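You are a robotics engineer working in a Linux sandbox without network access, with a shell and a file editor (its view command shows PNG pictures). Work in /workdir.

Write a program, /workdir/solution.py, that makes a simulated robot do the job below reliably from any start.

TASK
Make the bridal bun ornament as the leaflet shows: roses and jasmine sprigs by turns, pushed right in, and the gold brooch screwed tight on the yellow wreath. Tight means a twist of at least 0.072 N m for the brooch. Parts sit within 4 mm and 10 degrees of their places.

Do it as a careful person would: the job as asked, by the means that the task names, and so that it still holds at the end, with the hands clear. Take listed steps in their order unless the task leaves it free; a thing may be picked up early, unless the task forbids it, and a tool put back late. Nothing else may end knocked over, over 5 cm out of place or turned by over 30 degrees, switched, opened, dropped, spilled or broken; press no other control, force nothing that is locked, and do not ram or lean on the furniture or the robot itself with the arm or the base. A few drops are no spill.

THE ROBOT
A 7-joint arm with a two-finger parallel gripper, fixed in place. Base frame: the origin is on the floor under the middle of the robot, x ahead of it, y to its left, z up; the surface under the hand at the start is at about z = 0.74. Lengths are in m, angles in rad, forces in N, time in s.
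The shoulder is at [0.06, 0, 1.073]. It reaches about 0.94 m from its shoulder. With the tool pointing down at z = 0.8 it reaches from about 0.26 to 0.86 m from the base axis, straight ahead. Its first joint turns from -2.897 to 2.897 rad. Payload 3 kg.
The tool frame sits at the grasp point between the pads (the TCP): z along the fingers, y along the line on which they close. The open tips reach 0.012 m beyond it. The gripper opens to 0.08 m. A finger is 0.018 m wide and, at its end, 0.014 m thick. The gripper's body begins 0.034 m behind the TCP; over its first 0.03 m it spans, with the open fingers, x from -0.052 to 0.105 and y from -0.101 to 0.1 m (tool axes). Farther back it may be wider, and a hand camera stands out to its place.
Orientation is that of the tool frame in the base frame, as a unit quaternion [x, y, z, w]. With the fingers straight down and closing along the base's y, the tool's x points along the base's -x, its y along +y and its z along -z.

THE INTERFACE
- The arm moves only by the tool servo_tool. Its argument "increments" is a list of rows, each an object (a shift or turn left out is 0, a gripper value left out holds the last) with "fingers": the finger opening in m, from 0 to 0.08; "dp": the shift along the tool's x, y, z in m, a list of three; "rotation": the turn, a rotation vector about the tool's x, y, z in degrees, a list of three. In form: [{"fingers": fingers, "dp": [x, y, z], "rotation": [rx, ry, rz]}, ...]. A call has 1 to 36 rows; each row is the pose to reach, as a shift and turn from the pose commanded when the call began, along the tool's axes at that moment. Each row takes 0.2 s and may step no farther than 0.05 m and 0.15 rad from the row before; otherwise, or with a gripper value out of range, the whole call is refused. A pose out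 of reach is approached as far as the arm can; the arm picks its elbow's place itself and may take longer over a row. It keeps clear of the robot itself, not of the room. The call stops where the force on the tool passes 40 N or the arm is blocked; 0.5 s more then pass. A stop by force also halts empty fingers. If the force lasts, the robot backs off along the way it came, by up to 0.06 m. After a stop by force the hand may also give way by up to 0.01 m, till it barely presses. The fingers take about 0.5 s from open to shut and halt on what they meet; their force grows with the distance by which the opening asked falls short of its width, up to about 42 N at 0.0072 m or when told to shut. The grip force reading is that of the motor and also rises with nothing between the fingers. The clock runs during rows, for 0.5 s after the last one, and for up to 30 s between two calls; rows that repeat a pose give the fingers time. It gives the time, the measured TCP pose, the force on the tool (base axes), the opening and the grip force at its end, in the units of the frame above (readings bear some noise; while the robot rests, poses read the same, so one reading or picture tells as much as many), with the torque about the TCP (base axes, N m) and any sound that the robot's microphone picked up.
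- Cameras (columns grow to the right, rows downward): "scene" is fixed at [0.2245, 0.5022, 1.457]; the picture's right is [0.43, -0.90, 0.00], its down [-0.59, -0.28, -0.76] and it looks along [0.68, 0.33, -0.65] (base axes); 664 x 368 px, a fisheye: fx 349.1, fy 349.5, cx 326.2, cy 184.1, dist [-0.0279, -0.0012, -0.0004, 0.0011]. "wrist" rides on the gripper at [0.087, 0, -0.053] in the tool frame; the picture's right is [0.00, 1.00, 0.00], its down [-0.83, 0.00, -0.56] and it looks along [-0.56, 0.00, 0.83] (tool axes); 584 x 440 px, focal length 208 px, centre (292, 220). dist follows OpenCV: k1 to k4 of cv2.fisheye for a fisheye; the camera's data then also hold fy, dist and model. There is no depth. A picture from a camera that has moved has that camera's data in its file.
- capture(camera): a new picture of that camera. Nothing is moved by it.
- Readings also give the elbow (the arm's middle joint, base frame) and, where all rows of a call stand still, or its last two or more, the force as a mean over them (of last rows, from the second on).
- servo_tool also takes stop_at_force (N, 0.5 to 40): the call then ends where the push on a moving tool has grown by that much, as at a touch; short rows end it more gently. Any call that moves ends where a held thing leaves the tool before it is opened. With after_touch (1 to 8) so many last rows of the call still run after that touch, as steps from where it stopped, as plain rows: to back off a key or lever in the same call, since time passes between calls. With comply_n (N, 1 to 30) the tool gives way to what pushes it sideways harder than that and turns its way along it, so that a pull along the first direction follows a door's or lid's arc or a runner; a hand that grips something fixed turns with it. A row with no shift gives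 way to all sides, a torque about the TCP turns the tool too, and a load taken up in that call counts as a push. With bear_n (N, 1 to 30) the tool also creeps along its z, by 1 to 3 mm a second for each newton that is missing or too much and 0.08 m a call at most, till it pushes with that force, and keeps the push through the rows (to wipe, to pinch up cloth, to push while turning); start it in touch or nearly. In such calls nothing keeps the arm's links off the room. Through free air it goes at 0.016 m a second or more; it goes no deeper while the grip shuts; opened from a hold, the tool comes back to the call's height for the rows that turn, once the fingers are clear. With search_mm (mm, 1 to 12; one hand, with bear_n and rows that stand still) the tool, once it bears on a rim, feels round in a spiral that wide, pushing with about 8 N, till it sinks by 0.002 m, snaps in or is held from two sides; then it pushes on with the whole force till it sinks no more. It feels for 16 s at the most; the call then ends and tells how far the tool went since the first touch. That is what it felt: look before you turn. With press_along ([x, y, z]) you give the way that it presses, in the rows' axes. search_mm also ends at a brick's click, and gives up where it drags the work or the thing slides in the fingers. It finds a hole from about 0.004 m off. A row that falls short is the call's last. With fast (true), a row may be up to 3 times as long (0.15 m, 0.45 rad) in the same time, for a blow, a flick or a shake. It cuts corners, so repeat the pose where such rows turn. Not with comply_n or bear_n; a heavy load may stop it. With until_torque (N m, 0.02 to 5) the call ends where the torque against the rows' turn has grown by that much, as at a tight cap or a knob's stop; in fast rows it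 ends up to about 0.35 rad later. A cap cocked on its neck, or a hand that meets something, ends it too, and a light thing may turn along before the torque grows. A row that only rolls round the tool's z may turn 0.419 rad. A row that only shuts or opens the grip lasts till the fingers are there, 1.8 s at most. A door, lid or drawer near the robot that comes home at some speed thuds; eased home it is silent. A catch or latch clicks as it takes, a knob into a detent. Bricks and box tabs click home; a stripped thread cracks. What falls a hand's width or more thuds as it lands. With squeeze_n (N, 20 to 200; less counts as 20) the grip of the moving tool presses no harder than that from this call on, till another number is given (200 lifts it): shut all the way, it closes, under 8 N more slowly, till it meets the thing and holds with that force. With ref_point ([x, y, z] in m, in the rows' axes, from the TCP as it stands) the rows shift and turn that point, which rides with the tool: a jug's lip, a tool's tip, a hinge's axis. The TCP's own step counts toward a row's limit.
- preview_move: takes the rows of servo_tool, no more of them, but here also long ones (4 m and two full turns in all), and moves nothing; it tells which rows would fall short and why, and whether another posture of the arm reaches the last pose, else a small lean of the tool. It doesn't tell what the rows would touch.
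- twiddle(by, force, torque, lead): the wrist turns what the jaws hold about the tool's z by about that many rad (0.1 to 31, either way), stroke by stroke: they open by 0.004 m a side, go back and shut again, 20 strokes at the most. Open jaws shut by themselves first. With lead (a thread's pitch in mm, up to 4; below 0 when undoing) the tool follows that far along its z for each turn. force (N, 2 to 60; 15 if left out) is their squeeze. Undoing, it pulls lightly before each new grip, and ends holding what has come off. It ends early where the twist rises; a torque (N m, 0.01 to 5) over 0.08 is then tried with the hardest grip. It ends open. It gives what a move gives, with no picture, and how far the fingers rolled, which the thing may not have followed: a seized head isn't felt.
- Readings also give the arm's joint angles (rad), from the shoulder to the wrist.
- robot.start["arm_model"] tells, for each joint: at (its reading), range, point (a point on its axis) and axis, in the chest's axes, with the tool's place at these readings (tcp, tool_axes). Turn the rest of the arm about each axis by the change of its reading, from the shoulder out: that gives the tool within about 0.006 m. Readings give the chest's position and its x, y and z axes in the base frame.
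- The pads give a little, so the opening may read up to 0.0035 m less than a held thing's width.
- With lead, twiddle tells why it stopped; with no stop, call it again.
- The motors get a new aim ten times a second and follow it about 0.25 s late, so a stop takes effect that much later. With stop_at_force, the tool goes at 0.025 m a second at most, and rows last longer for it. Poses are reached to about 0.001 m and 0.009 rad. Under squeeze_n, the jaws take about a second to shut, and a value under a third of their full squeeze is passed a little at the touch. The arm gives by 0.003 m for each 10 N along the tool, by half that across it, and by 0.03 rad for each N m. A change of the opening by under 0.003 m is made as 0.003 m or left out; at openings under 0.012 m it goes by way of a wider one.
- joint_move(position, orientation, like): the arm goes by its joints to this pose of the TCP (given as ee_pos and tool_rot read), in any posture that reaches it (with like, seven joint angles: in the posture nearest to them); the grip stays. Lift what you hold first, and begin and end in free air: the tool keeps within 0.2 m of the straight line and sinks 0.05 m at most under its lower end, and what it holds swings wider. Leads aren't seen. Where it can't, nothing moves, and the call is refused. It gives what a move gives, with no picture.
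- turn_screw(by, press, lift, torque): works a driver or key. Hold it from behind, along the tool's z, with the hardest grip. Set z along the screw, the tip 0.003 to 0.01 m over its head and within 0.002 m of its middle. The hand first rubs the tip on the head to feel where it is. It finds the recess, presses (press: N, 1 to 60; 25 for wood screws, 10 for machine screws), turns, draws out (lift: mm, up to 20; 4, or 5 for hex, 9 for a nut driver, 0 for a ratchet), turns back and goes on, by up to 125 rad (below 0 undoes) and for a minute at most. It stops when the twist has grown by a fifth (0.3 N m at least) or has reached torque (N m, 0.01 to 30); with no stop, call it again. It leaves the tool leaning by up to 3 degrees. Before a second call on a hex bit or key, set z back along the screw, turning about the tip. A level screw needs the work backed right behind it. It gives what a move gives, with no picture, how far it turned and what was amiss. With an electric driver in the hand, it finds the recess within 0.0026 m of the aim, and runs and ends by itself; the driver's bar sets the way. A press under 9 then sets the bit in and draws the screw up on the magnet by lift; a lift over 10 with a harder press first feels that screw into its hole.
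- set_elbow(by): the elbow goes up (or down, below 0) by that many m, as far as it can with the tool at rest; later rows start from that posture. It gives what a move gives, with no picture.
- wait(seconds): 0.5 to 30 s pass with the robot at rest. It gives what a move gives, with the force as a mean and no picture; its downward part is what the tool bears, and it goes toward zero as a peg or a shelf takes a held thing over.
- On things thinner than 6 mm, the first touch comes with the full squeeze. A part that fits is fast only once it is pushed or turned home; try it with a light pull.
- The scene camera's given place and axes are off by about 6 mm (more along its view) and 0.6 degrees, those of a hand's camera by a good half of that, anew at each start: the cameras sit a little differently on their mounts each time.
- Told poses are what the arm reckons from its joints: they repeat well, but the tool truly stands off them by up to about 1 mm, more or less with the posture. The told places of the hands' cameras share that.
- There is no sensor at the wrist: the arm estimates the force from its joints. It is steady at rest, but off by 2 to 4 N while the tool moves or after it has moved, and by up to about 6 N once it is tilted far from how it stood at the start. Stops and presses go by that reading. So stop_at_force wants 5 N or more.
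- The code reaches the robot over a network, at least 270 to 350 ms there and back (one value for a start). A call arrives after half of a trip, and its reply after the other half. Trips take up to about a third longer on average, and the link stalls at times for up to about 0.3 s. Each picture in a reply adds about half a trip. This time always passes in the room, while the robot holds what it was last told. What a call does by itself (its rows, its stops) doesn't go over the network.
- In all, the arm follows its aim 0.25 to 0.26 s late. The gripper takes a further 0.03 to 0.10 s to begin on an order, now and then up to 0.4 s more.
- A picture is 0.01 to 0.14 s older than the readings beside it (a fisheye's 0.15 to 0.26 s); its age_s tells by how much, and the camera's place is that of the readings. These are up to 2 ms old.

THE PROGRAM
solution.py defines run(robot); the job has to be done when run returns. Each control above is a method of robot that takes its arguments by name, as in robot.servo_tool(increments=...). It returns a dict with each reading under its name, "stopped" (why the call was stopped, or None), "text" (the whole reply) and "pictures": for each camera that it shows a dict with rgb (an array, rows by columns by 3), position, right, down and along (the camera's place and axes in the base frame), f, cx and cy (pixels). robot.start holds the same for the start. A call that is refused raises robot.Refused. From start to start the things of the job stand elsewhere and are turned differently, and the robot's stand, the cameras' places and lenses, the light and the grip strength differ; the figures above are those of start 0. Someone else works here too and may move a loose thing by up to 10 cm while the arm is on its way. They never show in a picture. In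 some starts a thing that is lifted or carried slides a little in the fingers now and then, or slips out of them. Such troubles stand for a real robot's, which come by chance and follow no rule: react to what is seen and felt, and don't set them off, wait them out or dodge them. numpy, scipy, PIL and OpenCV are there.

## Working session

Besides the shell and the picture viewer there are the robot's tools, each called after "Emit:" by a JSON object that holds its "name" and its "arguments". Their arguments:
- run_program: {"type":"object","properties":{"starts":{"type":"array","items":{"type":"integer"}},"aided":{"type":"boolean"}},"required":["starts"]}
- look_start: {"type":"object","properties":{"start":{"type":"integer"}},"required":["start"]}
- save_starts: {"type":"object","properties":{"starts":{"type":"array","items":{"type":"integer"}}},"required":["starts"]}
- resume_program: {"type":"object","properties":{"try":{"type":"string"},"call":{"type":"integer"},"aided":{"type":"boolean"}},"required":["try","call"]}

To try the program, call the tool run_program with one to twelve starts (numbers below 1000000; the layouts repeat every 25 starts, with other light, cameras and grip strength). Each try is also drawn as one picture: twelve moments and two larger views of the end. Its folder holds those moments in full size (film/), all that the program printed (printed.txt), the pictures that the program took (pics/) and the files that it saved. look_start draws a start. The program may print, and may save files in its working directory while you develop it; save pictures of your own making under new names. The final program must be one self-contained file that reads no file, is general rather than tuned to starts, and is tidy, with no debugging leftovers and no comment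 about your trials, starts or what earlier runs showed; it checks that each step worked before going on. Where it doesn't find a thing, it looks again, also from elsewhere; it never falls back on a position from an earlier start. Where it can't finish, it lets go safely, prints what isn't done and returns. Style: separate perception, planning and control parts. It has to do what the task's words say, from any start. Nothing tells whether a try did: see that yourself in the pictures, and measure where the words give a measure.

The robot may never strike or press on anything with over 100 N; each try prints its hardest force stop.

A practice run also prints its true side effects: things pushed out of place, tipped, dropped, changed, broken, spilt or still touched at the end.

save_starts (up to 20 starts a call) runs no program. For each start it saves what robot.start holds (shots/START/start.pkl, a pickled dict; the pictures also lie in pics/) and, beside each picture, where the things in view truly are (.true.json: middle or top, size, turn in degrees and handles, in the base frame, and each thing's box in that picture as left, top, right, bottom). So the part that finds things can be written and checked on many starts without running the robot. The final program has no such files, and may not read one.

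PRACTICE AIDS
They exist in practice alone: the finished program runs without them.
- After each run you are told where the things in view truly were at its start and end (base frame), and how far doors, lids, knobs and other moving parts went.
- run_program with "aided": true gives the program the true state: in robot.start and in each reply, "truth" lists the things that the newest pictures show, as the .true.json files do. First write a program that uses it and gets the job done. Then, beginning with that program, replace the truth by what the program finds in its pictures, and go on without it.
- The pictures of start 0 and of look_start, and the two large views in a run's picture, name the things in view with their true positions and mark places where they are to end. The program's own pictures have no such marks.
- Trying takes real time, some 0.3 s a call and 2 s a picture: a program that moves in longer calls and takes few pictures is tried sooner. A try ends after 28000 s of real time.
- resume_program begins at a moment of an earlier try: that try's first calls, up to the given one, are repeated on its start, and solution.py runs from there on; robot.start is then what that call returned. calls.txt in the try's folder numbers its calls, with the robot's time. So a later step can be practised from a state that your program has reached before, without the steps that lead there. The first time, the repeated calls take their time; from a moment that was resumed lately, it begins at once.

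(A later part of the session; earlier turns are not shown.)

```bash
cd /workdir; wc -l src/*.py dev/rt.py; ls runs | tail -12; cat dev/rt.py; cat dev/d.sh; cat dev/ed.py
```

```text
    18 src/00_head.py
    54 src/03_const.py
    92 src/05_geom.py
    26 src/06_hand.py
   280 src/10_view.py
   558 src/12_scene.py
   140 src/20_arm.py
   194 src/22_route.py
   271 src/24_grasp.py
   132 src/30_rig.py
   422 src/40_job.py
    98 dev/rt.py
  2285 total
027_start0
027_start3
028_start4
029_start4
030_start4
031_start4
032_start4
033_start4
034_start27
034_start28
034_start36
034_start45
# runtime dev helpers: loads src, logs views and calls
exec(open('/workdir/dev/lib.py').read())
import traceback
LOG=[];DBG=open('dbg.txt','w');T0=time.time();ST={}
def dbg(*a): print(*a,file=DBG,flush=True)
def mm(v,d=1): return str(np.round(np.array(v)*1000,d).tolist() if d else np.round(np.array(v)*1000).astype(int).tolist()).replace(' ','')
def caller(skip=('follow','slide','travel','go_to','look','_v','set_fingers','_note','call','<listcomp>','feel_to','_feel','close_ups')):
    f=sys._getframe(1)
    while f.f_code.co_name in skip: f=f.f_back
    return f.f_code.co_name
def truth_err(p,truth,R=np.eye(3)):
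    if not truth or not any(p.kind in t['name'] for t in truth): return ''
    e,dt,tt=match(p,truth);return f'TRUE err {mm(e@R/1000)} dtilt {dt:.0f} ({tt})'
def _v(self):
    reply=self.robot.capture(camera='wrist')
    v=View(reply['pictures']['wrist'],self.camera,self.pose,self.opening)
    J=ST.get('job');B=J and J.scout.bench
    o={'pictures':{'wrist':reply['pictures']['wrist']},'truth':reply.get('truth'),'last':{k:x for k,x in self.reply.items() if k not in('truth','pictures')},'held':self.held and (self.held.kind,self.held.centre,self.held.axis),
       'bun':B and B.bun,'board':B and B.board,'taken':J and dict(J.scout.taken),'loose':J and [(p.kind,p.centre,p.axis) for p in J.scout.loose]}
    v.n=len(LOG);v.truth=reply.get('truth');LOG.append((caller(),o))
    dbg('  view',v.n,caller())
    return v
Rig.view=_v
_n=Rig.note
def _note(self,r):
    _n(self,r);self.reply=r
    extra=[l for l in r.get('text','').split('\n') if l.split(':')[0] not in r and l.strip()] if hasattr(self,'began') else ''
    self.began=1;aim=getattr(self,'aim',None);e=''
    if aim is not None: d=np.linalg.inv(self.pose)@aim;e=f'err {mm(d[:3,3])} {np.degrees(norm(rotvec_of(d[:3,:3]))):.1f}'
    dbg(f"  {r['clock']:.1f} {caller()} w{self.opening*1000:.1f}/{self.squeeze} F{mm(np.array(r['force'])/1000,0)} {e}",(r.get('stopped') or '')[:90],r.get('sound',''),r.get('fingers rolled',''),extra or '')
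Rig.note=_note
_fo=Rig.follow
def follow(self,poses,*a,**k):
    self.aim=poses[-1]
    try: return _fo(self,poses,*a,**k)
    finally: self.aim=None
Rig.follow=follow
def gname(g):
    h=getattr(g,'held',g)
    return 'a%.0f'%np.degrees(np.arctan2(-h.axis[0],-h.axis[2]))+('k%.0f'%np.degrees(np.arcsin(-h.axis[1])) if abs(h.axis[1])>.02 else '')+'d%.0f'%(h.centre[2]*1000)
def clock(): return f"{ST['job'].rig.reply['clock']:.0f}s v{len(LOG)}"
_go=Job.go_to
def go_to(self,options,*a):
    p=_go(self,options,*a);B=self.scout.bench;tilt=round(np.degrees(angle_between(p.part.axis,UP)));lean=round(np.degrees(angle_between(p.pose[:3,2],-UP)))
    if isinstance(p,Pick): dbg(clock(),'TAKE',p.part.kind,mm(local(B.board,p.part.centre),0),'tilt',tilt,gname(p.grip),f'c{p.cost:.1f} lean {lean}',truth_err(p.part,LOG[-1][1]['truth']))
    else: dbg(clock(),caller(('go_to',)).upper(),p.seat if p.seat is not None else mm(local(B.board,p.part.centre),0),'tilt',tilt,f'c{p.cost:.1f} lean {lean} back {norm(p.back)*1000:.0f}')
    return p
Job.go_to=go_to
_gl=glimpse;_fp=fit_pin
def fit_pin(*a,**k):
    r=_fp(*a,**k);ST.setdefault('fit',[]).append(r);return r
_sb=slide_between
def slide_between(a,b,h,*o):
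    r=_sb(a,b,h,*o);dbg(' slide',b.n,r if r is None else mm(r),truth_err(h.moved(b.tool),b.truth,b.tool[:3,:3]));return r
def glimpse(view,bench,part,others):
    r=_gl(view,bench,part,others);s='';q=r
    if part.kind in PIN_KINDS: f=ST['fit'][-1];q=f[0];s='%.2f %.2f'%f[1:3]
    T=np.linalg.inv(view.tool)
    if q: s+=f' d{mm((q.centre-part.centre)@view.tool[:3,:3])} {gname(part.moved(T))}>{gname(q.moved(T))}'
    dbg(' glimpse',view.n,'held' if isinstance(view,PinchedView) else 'hover','ok' if r else 'NONE',s,truth_err(part,view.truth,view.tool[:3,:3]))
    return r
_pb=Scout.place_bun
def place_bun(self,views,guess):
    r=_pb(self,views,guess);d=np.linalg.inv(guess)@self.bench.bun
    dbg(' bun',len(views),r and (mm(d[:3,3]),round(float(np.degrees(np.arctan2(d[1,0],d[0,0]))),1)));return r
Scout.place_bun=place_bun
_cs=Scout.check_seats
def check_seats(self,*a):
    was=set(self.taken);r=_cs(self,*a)
    dbg(clock(),'SEATS',' '.join(f'{k}:{v*1000:.1f}' for k,v in self.taken.items()),'GONE %s'%(was-set(self.taken)) if was-set(self.taken) else '')
    return r
Scout.check_seats=check_seats
_sv=Scout.survey
def survey(self):
    _sv(self);dbg(clock(),'SURVEY missing',self.missing())
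Scout.survey=survey
def _si(self,*a): dbg(clock(),'SETBACK',*a)
Setback.__init__=_si
def save(scout):
    pickle.dump(LOG,open('log.pkl','wb'))
    if scout.bench: pickle.dump(({k:v for k,v in vars(scout.bench).items() if k!='fixtures'},[dict(kind=p.kind,centre=p.centre,axis=p.axis) for p in scout.loose],vars(scout.rig.camera),{k:v for k,v in scout.rig.robot.start.items() if k!='pictures'}),open('world.pkl','wb'))
_ji=Job.__init__
def _init(self,robot): _ji(self,robot);ST['job']=self
Job.__init__=_init
_run=run;MAX_SETBACKS=9;MAX_STEPS=60
def run(robot):
    try: _run(robot)
    finally:
        j=ST['job'];save(j.scout);dbg(clock(),'END real',round(time.time()-T0),'cpu',round(time.process_time()),'taken',len(j.scout.taken),'tight',j.tight)
def resumed(robot,run,view):
    w=pickle.load(open(f'/workdir/runs/{run}/world.pkl','rb'));o=pickle.load(open(f'/workdir/runs/{run}/log.pkl','rb'))[view][1]
    for k,v in w[3].items(): robot.start.setdefault(k,v)
    j=Job(robot);s=j.scout;s.bench=Bench(**{**w[0],'bun':o['bun'],'board':o['board']});s.loose=[Part(*p) for p in o['loose']];s.taken=dict.fromkeys(o['taken'],0.) if isinstance(o['taken'],set) else o['taken'];s.calibrated=True;vars(j.rig.camera).update(w[2])
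    return j
def go_on(robot,run,view):
    j=resumed(robot,run,view)
    try: j.work();j.leave()
    finally: save(j.scout);dbg(clock(),'END real',round(time.time()-T0),'cpu',round(time.process_time()),'taken',len(j.scout.taken),'tight',j.tight)
#!/bin/bash
grep -v '^  ' /workdir/runs/$1*/dbg.txt -h | sed 's/TRUE err //;s/ tilt / t/;s/dtilt/dt/;s/glimpse //;s/ back [0-9]*//' | cut -c1-140
def sub(f,a,b,n=1):
    f=_p(f);s=open(f).read();assert a in s,(f,a);open(f,'w').write(s.replace(a,b,n))
def cut(f,a,b,new):
    f=_p(f);s=open(f).read();i=s.index(a);j=s.index(b,i) if b else len(s);open(f,'w').write(s[:i]+new+s[j:])
def add(f,new): open(_p(f),'a').write(new)
def _p(f):
    import glob
    return glob.glob(f'/workdir/src/{f:02d}_*')[0] if isinstance(f,int) else '/workdir/'+f
```

```bash
cd /workdir; cat src/00_head.py src/03_const.py src/30_rig.py
```

```text
"""Makes the bridal bun ornament: five roses and five jasmine sprigs by turns in the
bun's eyelets, then the wreath on the post, then the brooch screwed down on it.

The file has four parts: geometry, perception (wrist camera only), planning and control.
"""
from contextlib import suppress
from dataclasses import dataclass, field, replace
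from functools import cached_property, lru_cache
from itertools import product

import cv2
import numpy as np
from scipy import ndimage
from scipy.optimize import least_squares
from scipy.spatial import KDTree
from scipy.spatial.distance import cdist
from scipy.spatial.transform import Rotation

# =============================================================================
# The parts' measures (m). The board frame lies in the middle of the board's top face,
# x along the board and y away from the robot. A pin's places count along its axis from
# the middle of the head, towards the bloom.
# =============================================================================

TABLE_Z = 0.74
BOARD_HALF = np.array([0.32, 0.115])
BOARD_THICK = 0.012

HOLDERS = np.array([(side * x, y, 0.026) for side in (-1, 1) for x, y in
                    ((0.135, -0.075), (0.135, 0.0), (0.135, 0.075), (0.2, -0.04), (0.2, 0.04))])
HOLDER_RADIUS, HOLDER_BORE = 0.009, 0.0024
STANDS = np.array([(-0.275, 0.0, 0.008), (0.27, 0.0, 0.008)])

BUN_ON_BOARD = np.array([0.0, 0.01, 0.0])
EYELET_RING, EYELET_HEIGHT, EYELET_RIM = 0.0448, 0.0567, 0.00575
EYELET_LEAN = np.radians(25.0)
PLATE_HEIGHT, PLATE_RADIUS, POST_HEIGHT = 0.063, 0.011, 0.082

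LEAFLET_WIDTH, LEAFLET_LENGTH, LEAFLET_LEAN = 0.42, 0.282, np.radians(20.0)

HEAD_RADIUS, HEAD_TOP, CALYX_FOOT, PIN_TIP = 0.0135, 0.01, -0.018, -0.042
PIN_KINDS, SEATED_HEIGHT = ("rose", "jasmine"), 0.018

# The seats of each kind, in the leaflet's order: the eyelets by their numbers, then the post.
SEATS = {"rose": (0, 2, 4, 6, 8), "jasmine": (1, 3, 5, 7, 9), "wreath": ("wreath",), "brooch": ("brooch",)}
SEATED_TOPS = {"wreath": 0.075, "brooch": 0.092}

# The convex pieces of each kind of pin: their tint and outline as (place, radius).
STALK = (("stalk", ((PIN_TIP, 0.0005), (-0.04, 0.0013), (-0.037, 0.002), (CALYX_FOOT, 0.002))),
         ("stalk", ((CALYX_FOOT, 0.005), (-0.013, 0.0056))),
         ("stalk", ((-0.013, 0.0056), (-0.009, 0.0072))))
OUTLINES = {
    "rose": STALK + (("red", ((-0.009, 0.007), (-0.0065, 0.01), (-0.003, 0.0122),
                              (0.005, 0.0135), (0.008, 0.0103), (HEAD_TOP, 0.0068))),),
    "jasmine": STALK + (("white", ((-0.0055, 0.0078), (-0.0038, 0.0108), (0.0005, 0.013),
                                   (0.003, 0.0118), (0.0085, 0.0066), (0.0102, 0.0015))),),
}

# Rings of balls that fill each kind of part: (place, the ring's radius, the balls' radius, count).
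PIN_BULK = ((0.0, 0.0038, 0.0102, 6), (-0.014, 0.0, 0.0065, 1), (-0.022, 0.0, 0.003, 1),
            (-0.028, 0.0, 0.003, 1), (-0.034, 0.0, 0.003, 1), (-0.04, 0.0, 0.002, 1))
BULK = {"rose": PIN_BULK, "jasmine": PIN_BULK,
        "wreath": ((-0.008, 0.023, 0.0065, 16), (-0.008, 0.013, 0.005, 10), (-0.005, 0.004, 0.006, 6)),
        "brooch": ((-0.009, 0.007, 0.0105, 8),)}

# The wreath's and the brooch's face as rings of colour: (weight, tint, inner and outer radius),
# and the round edges on their tops: (radius, colour weights that make the inside the brighter).
FACES = {"wreath": ((1.5, "yellow", 0.018, 0.026), (-1.5, "yellow", 0.0, 0.012),
                    (0.5, "white", 0.004, 0.009)),
         "brooch": ((0.8, "red", 0.0, 0.006), (0.9, "white", 0.009, 0.014))}
TOP_EDGES = {"wreath": ((0.009, (0.3, 0.3, 0.3)), (0.0033, (-0.3, -0.3, -0.3))),
             "brooch": ((0.008, (0.5, -1.0, 0.0)),)}


# =============================================================================
# Control
# =============================================================================

MAX_ROWS, WIDE_OPEN = 34, 0.08
TOUCH, HOLDING_FORCE, TIGHT = 6.0, 0.7, 0.1
MAX_STEPS, MAX_SETBACKS = 130, 35

# A part counts as right home under this height. Till then it is pressed, each time with more force
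# (N) and aiming farther beyond its home (m).
RIGHT_HOME, PRESSES = 0.0018, ((11.0, 0.001), (18.0, 0.002), (28.0, 0.003))


class Setback(Exception):
    """A step did not work out; the job looks again and tries anew."""


class Rig:
    """The robot's moves and readings, and how it holds what it holds."""

    def __init__(self, robot):
        self.robot, self.arm, self.camera = robot, Arm(robot.start), Camera()
        self.grip = None
        self.note(robot.start)

    @property
    def held(self):
        return self.grip and self.grip.held

    def note(self, reply):
        self.pose = frame(Rotation.from_quat(reply["tool_rot"]).as_matrix(), reply["ee_pos"])
        self.joints = np.array(reply["joint angles"])
        self.opening, self.squeeze = float(reply["grip_width"]), float(reply["grip_force"])
        self.stopped = reply.get("stopped") or ""

    def call(self, control, **arguments):
        try:
            self.note(getattr(self.robot, control)(**arguments))
        except self.robot.Refused as refusal:
            raise Setback(f"{control} was refused: {refusal}") from refusal

    def view(self):
        return View(self.robot.capture(camera="wrist")["pictures"]["wrist"], self.camera, self.pose, self.opening)

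    def apart(self, poses):
        """How far the tool is from each pose, a turn of 0.1 rad counting as 0.01 m."""
        steps = np.linalg.inv(self.pose) @ poses
        return np.maximum(norm(steps[..., :3, 3]), 0.1 * norm(rotvec_of(steps[..., :3, :3])))

    def follow(self, poses, fingers=None, **options):
        """Runs the poses as rows; tells whether it got through without a stop. A light grip
        can read as lost when it isn't, so that stop is looked into before it counts."""
        for _ in range(len(poses) + 4):
            steps = np.linalg.inv(self.pose) @ poses[:MAX_ROWS]
            steps = np.concatenate([line(np.eye(4), steps[0], 0.048), steps[1:]])
            rows = [{"dp": step[:3, 3].tolist(),
                     "rotation": np.degrees(rotvec_of(step[:3, :3])).tolist(),
                     **({} if fingers is None else {"fingers": float(fingers)})} for step in steps]
            self.call("servo_tool", increments=rows, **options)
            if "left the tool" in self.stopped:
                self.check_hold()
                poses = poses[min(self.apart(poses[:MAX_ROWS]).argmin() + 1, len(poses) - 1):]
            elif self.stopped or self.apart(poses[:MAX_ROWS][-1]) > 0.015:
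                return False
            elif len(poses) <= MAX_ROWS:
                return True
            else:
                poses = poses[MAX_ROWS:]
        return False

    def slide(self, pose, step=0.008, **options):
        """Goes straight to a pose, by `step` a row."""
        return self.follow(line(self.pose, pose, step), **options)

    def feel_to(self, pose, step=0.0025):
        """Goes slowly to a pose and tells how far short of it the hand met something. The force
        reading wanders, so a stop counts only if it comes again at the same place."""
        short = np.inf
        while not self.slide(pose, step, stop_at_force=TOUCH):
            back = self.pose[:3, 3] - pose[:3, 3]
            short, before = norm(back), short
            if short < 0.002 or short > before - 0.002:
                return short
            self.slide(shifted(self.pose, 0.003 * unit(back)))
        return 0.0

    def push_to(self, pose, force):
        """Pushes on to a pose, unless the force grows by more than given; as the arm gives, it
        has to aim anew a few times."""
        way = unit(pose[:3, 3] - self.pose[:3, 3])
        for _ in range(3):
            if not self.slide(pose, 0.002, stop_at_force=force) or (pose - self.pose)[:3, 3] @ way < 0.001:
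                return

    def set_fingers(self, opening):
        self.call("servo_tool", increments=[{"fingers": float(opening)}])

    def check_hold(self):
        """Makes sure, by the grip's force or else by sight, that the part is still held."""
        for _ in range(3):
            if self.grip is None or self.squeeze > HOLDING_FORCE:
                return
            self.call("wait", seconds=0.5)
        if not shows_colour(self.pinched(self.view()), self.held.moved(self.pose)):
            kind, self.grip = self.held.kind, None
            raise Setback(f"the {kind} is not in the fingers")

    def pinched(self, view):
        return PinchedView(view, min(self.opening / self.grip.width, 1.0))

    def raise_elbow(self):
        """Brings the elbow back up if it has drifted to the side."""
        best, _ = self.arm.postures(self.pose[None])
        heights = self.arm.chain(np.array([best[0], self.joints]))[1][:, 3, 2]
        if heights[0] - heights[1] > 0.015:
            self.call("set_elbow", by=float(heights[0] - heights[1]))

    def travel(self, goals, obstacles, opening=None):
        """Goes through free air to the first of the goals that there is a way to, and tells
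        which that is. A goal is a series of poses: the arm stops at the first one, in a
        posture from which it can go on to the others."""
        self.raise_elbow()
        widest = self.opening if opening is None else max(opening, self.opening)
        for index, goal in enumerate(goals[:10]):
            route = plan_route(self.arm, self.joints, self.pose, goal[0], obstacles, widest, self.held)
            if route is not None and track(self.arm, route[1], goal, obstacles) is not None:
                if not self.follow(route[0], opening):
                    raise Setback("the arm was held up on its way")
                return index
        raise Setback("there is no free way")
```

```bash
cd /workdir; cat src/40_job.py
```

```text
class Scout:
    """Takes the camera round, and keeps what is known: the bench, the loose parts, the seats
    that are taken with the height of the part over its home, and how many parts have been searched for in vain."""

    def __init__(self, rig):
        self.rig, self.bench, self.calibrated = rig, None, False
        self.loose, self.taken, self.lost = [], {}, 0

    def parts(self, without=None):
        return ([part for part in self.loose if part is not without]
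                + [seated_part(self.bench, seat).raised(height)
                   for seat, height in self.taken.items() if seat != without])

    def obstacles(self, without=None):
        return obstacles_at(self.bench, self.parts(without))

    def missing(self):
        """How many parts are neither known to lie somewhere, nor seated, nor held."""
        kinds = [part.kind for part in (*self.parts(), self.rig.held) if part]
        return sum(max(len(seats) - kinds.count(kind), 0) for kind, seats in SEATS.items())

    def look(self, target, eye, yaw, obstacles=None):
        """A view of the target from about that eye and yaw."""
        rig, obstacles = self.rig, obstacles or self.obstacles()
        opening = WIDE_OPEN if rig.grip is None else None
        poses = vantages(rig.arm, obstacles, target, eye, yaw, opening or rig.opening, rig.held)
        rig.travel(poses[:, None], obstacles, opening)
        return rig.view()

    def tour(self, stops):
        """Views from those of the stops that can be reached. A stop is (target, eye, yaw in
        degrees) in the board's frame."""
        board, views = self.bench.board, []
        facing = np.arctan2(board[1, 0], board[0, 0])
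        for target, eye, yaw in stops:
            with suppress(Setback):
                views.append(self.look(carry(board, target), carry(board, eye), facing + np.radians(yaw)))
        if len(views) < 2:
            raise Setback("the camera cannot be taken round")
        return views

    def close_ups(self, target, yaw=None):
        """Two near views of a spot, from either side."""
        yaw = yaw_and_lean(self.rig.pose[:3, :3])[0] if yaw is None else yaw
        eye = target + 0.14 * UP - 0.04 * heading(yaw)
        eyes = sorted((eye + side * heading(yaw + np.pi / 2) for side in (-0.05, 0.05)),
                      key=lambda eye: norm(eye - carry(self.rig.pose, CAMERA_ON_TOOL)))
        return [self.look(target, eye, yaw) for eye in eyes]

    def overlook(self, spot):
        bearing = self.rig.arm.bearing(spot)
        return self.look(spot, spot + 0.38 * UP - 0.15 * heading(bearing), bearing,
                         None if self.bench else unknown_room())

    def seek_board(self):
        """Follows what shows of the board, or else looks round, till one view holds all of it."""
        view = self.rig.view()
        ahead = self.rig.arm.bearing(self.rig.pose[:3, 3])
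        for swing in (0.0, 0.7, -0.7, 1.4, -1.4):
            for _ in range(3):
                board, whole = find_board(view)
                if whole:
                    return board, view
                if board is None or norm(board[:2, 3]) > 0.95:
                    break
                view = self.overlook(board[:3, 3])
            view = self.overlook(0.6 * heading(ahead + swing) + TABLE_Z * UP)
        raise Setback("the board is not to be seen")

    def map_bench(self):
        """Finds the board, calibrates the camera on it and maps all that lies round it."""
        board, overview = self.seek_board()
        self.rig.camera.learn_colours(overview, board)
        self.bench = survey_bench([overview], board, find_bun([overview], board, board[:3, :3]))
        views = [overview, *self.tour(FRONT_STOPS + BUN_STOPS + BACK_STOPS)]
        frames = calibrate(self.rig.camera, views, board, find_bun(views, board, board[:3, :3]))
        if frames is None:
            raise Setback("the views of the board do not agree")
        self.bench, self.calibrated = survey_bench(views, *frames), True
        self.loose = find_parts(views, self.bench)

    def place_bun(self, views, guess):
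        """Places the bun anew near a guess; tells whether the views show it there."""
        bun = refit(guess, lambda pose, reach: [mark for view in views
                                                for mark in bun_marks(view, pose, reach, self.taken)], 2)
        if bun is None:
            top = "brooch" if "brooch" in self.taken else "wreath"
            disc_seen = fit_disc(views, Part(top, carry(guess, SEATED_TOPS[top] * UP), UP))
            bun = disc_seen and shifted(guess, (disc_seen.centre - guess[:3, 3]) * [1, 1, 0])
        if bun is not None:
            self.bench = replace(self.bench, bun=bun)
        return bun is not None

    def survey(self):
        """Looks over the whole bench and places the board, the bun and all parts anew."""
        for _ in range(2):
            views = self.tour(SURVEY_STOPS)
            board = refit(self.bench.board, lambda pose, reach: [mark for view in views
                                                                 for mark in holder_marks(view, pose, reach)], 8)
            if board is not None:
                break
            self.bench = replace(self.bench, board=self.seek_board()[0])
        else:
            raise Setback("the board cannot be placed")
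        self.bench = replace(self.bench, board=board)
        if not (self.place_bun(views, self.bench.bun)
                or self.place_bun(views, find_bun(views, board, self.bench.bun[:3, :3], self.taken))):
            raise Setback("the bun cannot be placed")
        self.loose = []
        self.gather(views)
        if self.missing() > self.lost:
            self.gather(self.check_seats(), BUN_LEVELS)
        if self.missing() > self.lost:
            self.gather(views + self.tour(WIDER_STOPS))
        self.lost = self.missing()

    def gather(self, views, heights=TABLE_LEVELS):
        self.loose += find_parts(views, self.bench, self.parts(), heights)

    def inspect(self, part, yaw):
        """Places a part and its neighbours anew from close by, and gives the part."""
        views = self.close_ups(part.centre, yaw)
        near = [other for other in self.loose if norm(other.centre - part.centre) < 0.075
                and all(view.shows(other.balls[:, :3]).all() for view in views)]
        found = {}
        for old in dict.fromkeys([part, *near]):
            self.loose.remove(old)
            found[old] = find_again(views, self.bench, old, self.parts())
            self.loose += [found[old]] if found[old] else []
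        if self.missing():
            self.gather(views)
        if found[part] is None:
            raise Setback(f"the {part.kind} is not where it was")
        return found[part]

    def sight_bun(self, yaw=None):
        """Places the bun anew from close by, and gives the views."""
        views = self.close_ups(carry(self.bench.bun, PLATE_HEIGHT * UP), yaw)
        if not self.place_bun(views, self.bench.bun):
            self.lost = -1
            raise Setback("the bun is not where it was")
        return views

    def check_seats(self):
        """Measures how far in each seated part is. A seat whose part doesn't show, from a
        second side either, counts as free again. Gives the views."""
        unseen, yaw = list(self.taken), None
        for _ in range(2):
            views = self.sight_bun(yaw)
            for seat in list(unseen):
                home = seated_part(self.bench, seat)
                covered = seat == "wreath" and "brooch" in self.taken
                seen = home if covered else find_seated(views, self.bench, home, self.parts(seat))
                if seen is not None:
                    self.taken[seat] = seen.height_over(home)
                    unseen.remove(seat)
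            if not unseen:
                break
            yaw = yaw_and_lean(self.rig.pose[:3, :3])[0] - np.copysign(1.2, self.rig.arm.roll(self.rig.pose))
        for seat in unseen:
            del self.taken[seat]
        return views


class Job:
    """The steps of the job."""

    def __init__(self, robot):
        self.rig = Rig(robot)
        self.scout = Scout(self.rig)
        self.pick = None
        self.tried, self.judged, self.finished = [], [], []
        self.tight = False

    def free_seats(self, kind):
        return [seat for seat in SEATS[kind] if seat not in self.scout.taken]

    def unfinished_seats(self):
        """The taken seats whose part isn't right home."""
        return [seat for seat, height in self.scout.taken.items()
                if height > RIGHT_HOME or (seat == "brooch" and not self.tight)]

    def resting_places(self, kind):
        """Where a part can be laid down and stays easy to grip once all pins are in."""
        scout = self.scout
        pins = [seated_part(scout.bench, seat) for seat in range(10)]
        return resting_places(self.rig.arm, obstacles_at(scout.bench, scout.parts() + pins), scout.bench, kind)

    def plan(self, parts, seats):
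        """The picks for the easiest of the parts; makeshift grips only come in where no square
        one is good, and a pick like one that has failed comes late."""
        arm, scout = self.rig.arm, self.scout
        places, plans = self.resting_places(parts[0].kind), []
        for picks_of in (square_picks, makeshift_picks) if parts[0].kind in PIN_KINDS else (square_picks,):
            for part in parts:
                obstacles = scout.obstacles(part)
                picks = [replace(pick, cost=pick.cost + RETRY_COST * likeness(pick.pose, self.tried))
                         for pick in picks_of(arm, obstacles, part)]
                plans += with_sequels(arm, obstacles, scout.bench, picks, seats, places)
                plans.sort(key=lambda pick: pick.cost)
                if plans and (picks_of is makeshift_picks or plans[0].cost < RETRY_COST):
                    break
            if plans and plans[0].cost < GOOD_COST:
                break
            parts = [plans[0].part] if plans else parts
        return [pick for pick in plans if pick.part is plans[0].part][:16]

    def go_to(self, options):
        """Goes to where the last straight move of the best reachable pick or placing begins;
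        empty fingers are set for it first."""
        rig = self.rig
        if not options:
            raise Setback("there is no room for the hand")
        options = in_order(rig.arm, rig.pose, options, self.tried)
        if rig.grip is None:
            rig.set_fingers(options[0].opening)
            options = [option for option in options if option.opening == options[0].opening]
        try:
            options = [options[rig.travel([option.way() for option in options], self.scout.obstacles())]]
        finally:
            self.tried.append(options[0].pose)
        return options[0]

    def take(self, picks):
        """Grips a part and lifts it."""
        rig, scout = self.rig, self.scout
        self.pick = pick = self.go_to(picks)
        seen = glimpse(rig.view(), scout.bench, pick.part, scout.parts(pick.part))
        if seen is None or norm(seen.centre - pick.part.centre) > 0.003:
            raise Setback(f"the {pick.part.kind} has moved")
        try:
            if rig.feel_to(pick.pose) > 0.004:
                raise Setback("the hand met something on its way down")
            rig.set_fingers(pick.grip.pinch)
            held = pick.part.moved(np.linalg.inv(rig.pose))
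            held.centre[1] = pick.grip.held.centre[1]
            rig.grip = replace(pick.grip, held=held)
        finally:
            rig.slide(pick.way()[0])
        rig.check_hold()
        scout.loose.remove(pick.part)

    def sight_held(self):
        """Measures how the part lies in the fingers, and gives the view."""
        rig, scout = self.rig, self.scout
        rig.check_hold()
        view, expected = rig.pinched(rig.view()), rig.held.moved(rig.pose)
        seen = glimpse(view, scout.bench, expected, scout.parts())
        if seen is None or norm(seen.centre - expected.centre) > 0.005 or seen.axis @ expected.axis < np.cos(0.17):
            raise Setback(f"the {expected.kind} has slid in the fingers")
        rig.grip.held = seen.moved(np.linalg.inv(rig.pose))
        return view

    def let_go(self, placing):
        rig = self.rig
        rig.grip = None
        rig.set_fingers(max(placing.opening, rig.opening))
        rig.slide(placing.way()[0])

    def lay_down(self):
        """Lays the held part in a clear spot, or else back where it was."""
        rig, scout = self.rig, self.scout
        try:
            placing = self.go_to(layings(rig.arm, scout.obstacles(), rig.grip, self.resting_places(rig.held.kind))[:40])
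        except Setback:
            if rig.grip is None:
                raise
            placing = self.go_to([self.pick.undone()])
        rig.feel_to(placing.pose, 0.003)
        scout.loose.append(placing.part)
        self.let_go(placing)

    def bring_home(self, placing):
        """Takes the held part into its seat and tells how far over its home it may still be. A
        pin that fits tightly slides back in the light grip; it is left standing in its eyelet."""
        rig, scout, how = self.rig, self.scout, HANDLING[placing.part.kind]
        home, before = seated_part(scout.bench, placing.seat), self.sight_held()
        placing.pose = aligned(placing.pose, rig.held, placing.part)
        try:
            rig.feel_to(aligned(placing.pose, rig.held, home.raised(how.engaged + 0.008)), 0.004)
            rig.feel_to(aligned(placing.pose, rig.held, home.raised(how.probe)), 0.002)
            if home.kind in PIN_KINDS:
                slid = slide_between(before, rig.pinched(rig.view()), rig.held, scout.bench, scout.parts())
            else:
                slid = self.sight_held() and 0.0
            height = np.inf if slid is None else rig.held.moved(rig.pose).height_over(home) + slid
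            if height > how.engaged:
                raise Setback(f"the {home.kind} does not go in")
        except Setback:
            rig.slide(placing.way()[0], 0.004)
            raise
        if how.probe > placing.part.height_over(home) + 0.001 and slid < 0.0023:
            rig.feel_to(placing.pose, 0.002)
        return height

    def screw_tight(self):
        """Turns the brooch down the post till it twice resists the twist that counts as tight."""
        rig, firm = self.rig, 0
        rig.grip = None
        for _ in range(7):
            rig.call("twiddle", by=15, force=15, torque=TIGHT, lead=1.0)
            firm = firm + 1 if "torque asked for" in rig.stopped else 0
            if firm == 2:
                break
        self.tight = firm == 2

    def fit(self, seats):
        """Sets the held part in one of the seats, if it is held well enough for that."""
        rig, scout = self.rig, self.scout
        placings = seatings(rig.arm, scout.obstacles(), scout.bench, rig.grip, seats)
        if placings:
            best = in_order(rig.arm, rig.pose, placings, self.tried)[0]
            scout.sight_bun(yaw_and_lean(best.pose[:3, :3])[0])
            placing = self.go_to(seatings(rig.arm, scout.obstacles(), scout.bench, rig.grip, seats))
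            scout.taken[placing.seat] = self.bring_home(placing)
            self.tried, self.finished = [], [seat for seat in self.finished if seat != placing.seat]
            if placing.seat == "brooch":
                self.screw_tight()
            self.let_go(placing)
            if placing.part.kind not in PIN_KINDS:
                scout.check_seats()

    def finish(self, seat):
        """Pushes a seated part right in with the fingertips, harder each time that it is needed,
        or screws the brooch on further; then looks how it sits."""
        rig, scout = self.rig, self.scout
        home = seated_part(scout.bench, seat)
        placing = self.go_to(finishings(rig.arm, scout.obstacles(seat), home, scout.taken[seat]))
        force, beyond = PRESSES[self.finished.count(seat)]
        self.finished.append(seat)
        if seat == "brooch":
            rig.feel_to(placing.pose)
            self.screw_tight()
        else:
            rig.push_to(shifted(placing.pose, -beyond * home.axis), force)
        scout.taken[seat] = 0.0
        rig.slide(placing.way()[0])
        scout.check_seats()

    def advance(self, parts, seats):
        """Takes the easiest of the parts and, if the grip allows, sets it in one of the seats.
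        Tells whether any of them can be gripped."""
        picks = self.plan(parts, seats) if parts else []
        if picks:
            part = self.scout.inspect(picks[0].part, yaw_and_lean(picks[0].pose[:3, :3])[0])
            self.take(self.plan([part], seats))
            self.fit(seats)
        return bool(picks)

    def clear_round_bun(self):
        """Takes up a part that the pins would hem in; tells whether there was one."""
        scout = self.scout
        for part in list(scout.loose):
            if all(norm(part.centre - spot) > 0.01 for spot in self.judged):
                seats = self.free_seats("rose") if part.kind == "rose" else ()
                moved = hemmed_in(self.rig.arm, scout.bench, part) and self.advance([part], seats)
                self.judged.append(part.centre)
                if moved:
                    return True
        return False

    def add_part(self):
        """Takes up the next part in the leaflet's order, or else a pin that lies in its way;
        tells whether there was one."""
        scout = self.scout
        for kind in filter(self.free_seats, SEATS):
            wanted = [part for part in scout.loose if part.kind == kind]
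            in_the_way = [pin for pin in scout.loose if pin.kind in PIN_KINDS and pin.kind != kind
                          and any(norm(pin.centre - part.centre) < 0.06 for part in wanted)]
            if kind == "brooch" and "wreath" not in scout.taken:
                break
            if self.advance(wanted, self.free_seats(kind)) or self.advance(in_the_way, ()):
                return True
        return False

    def step(self):
        """Does the next thing that is to be done; tells whether there was one."""
        scout = self.scout
        unfinished = [seat for seat in self.unfinished_seats() if self.finished.count(seat) < len(PRESSES)]
        if not scout.calibrated:
            scout.map_bench()
        elif scout.missing() > scout.lost:
            scout.survey()
        elif self.rig.grip:
            self.lay_down()
        elif unfinished:
            self.finish(unfinished[0])
        else:
            return self.clear_round_bun() or self.add_part()
        return True

    def work(self):
        setbacks = 0
        for _ in range(MAX_STEPS):
            try:
                if not self.step():
                    break
            except Setback as setback:
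                print(f"Trying again: {setback}.")
                setbacks += 1
                if setbacks > MAX_SETBACKS:
                    break

    def leave(self):
        """Lays down what is still held, takes the hand clear and tells what isn't done."""
        rig, scout = self.rig, self.scout
        with suppress(Setback):
            if rig.grip:
                self.lay_down()
            if scout.bench:
                scout.overlook(scout.bench.bun[:3, 3])
        undone = [f"{len(self.free_seats(kind))} x {kind} not fitted" for kind in filter(self.free_seats, SEATS)]
        undone += [f"a {seated_part(scout.bench, seat).kind} not right home" for seat in self.unfinished_seats()]
        print(f"Not done: {', '.join(undone)}." if undone else "The ornament is finished.")


def run(robot):
    job = Job(robot)
    job.work()
    job.leave()
```

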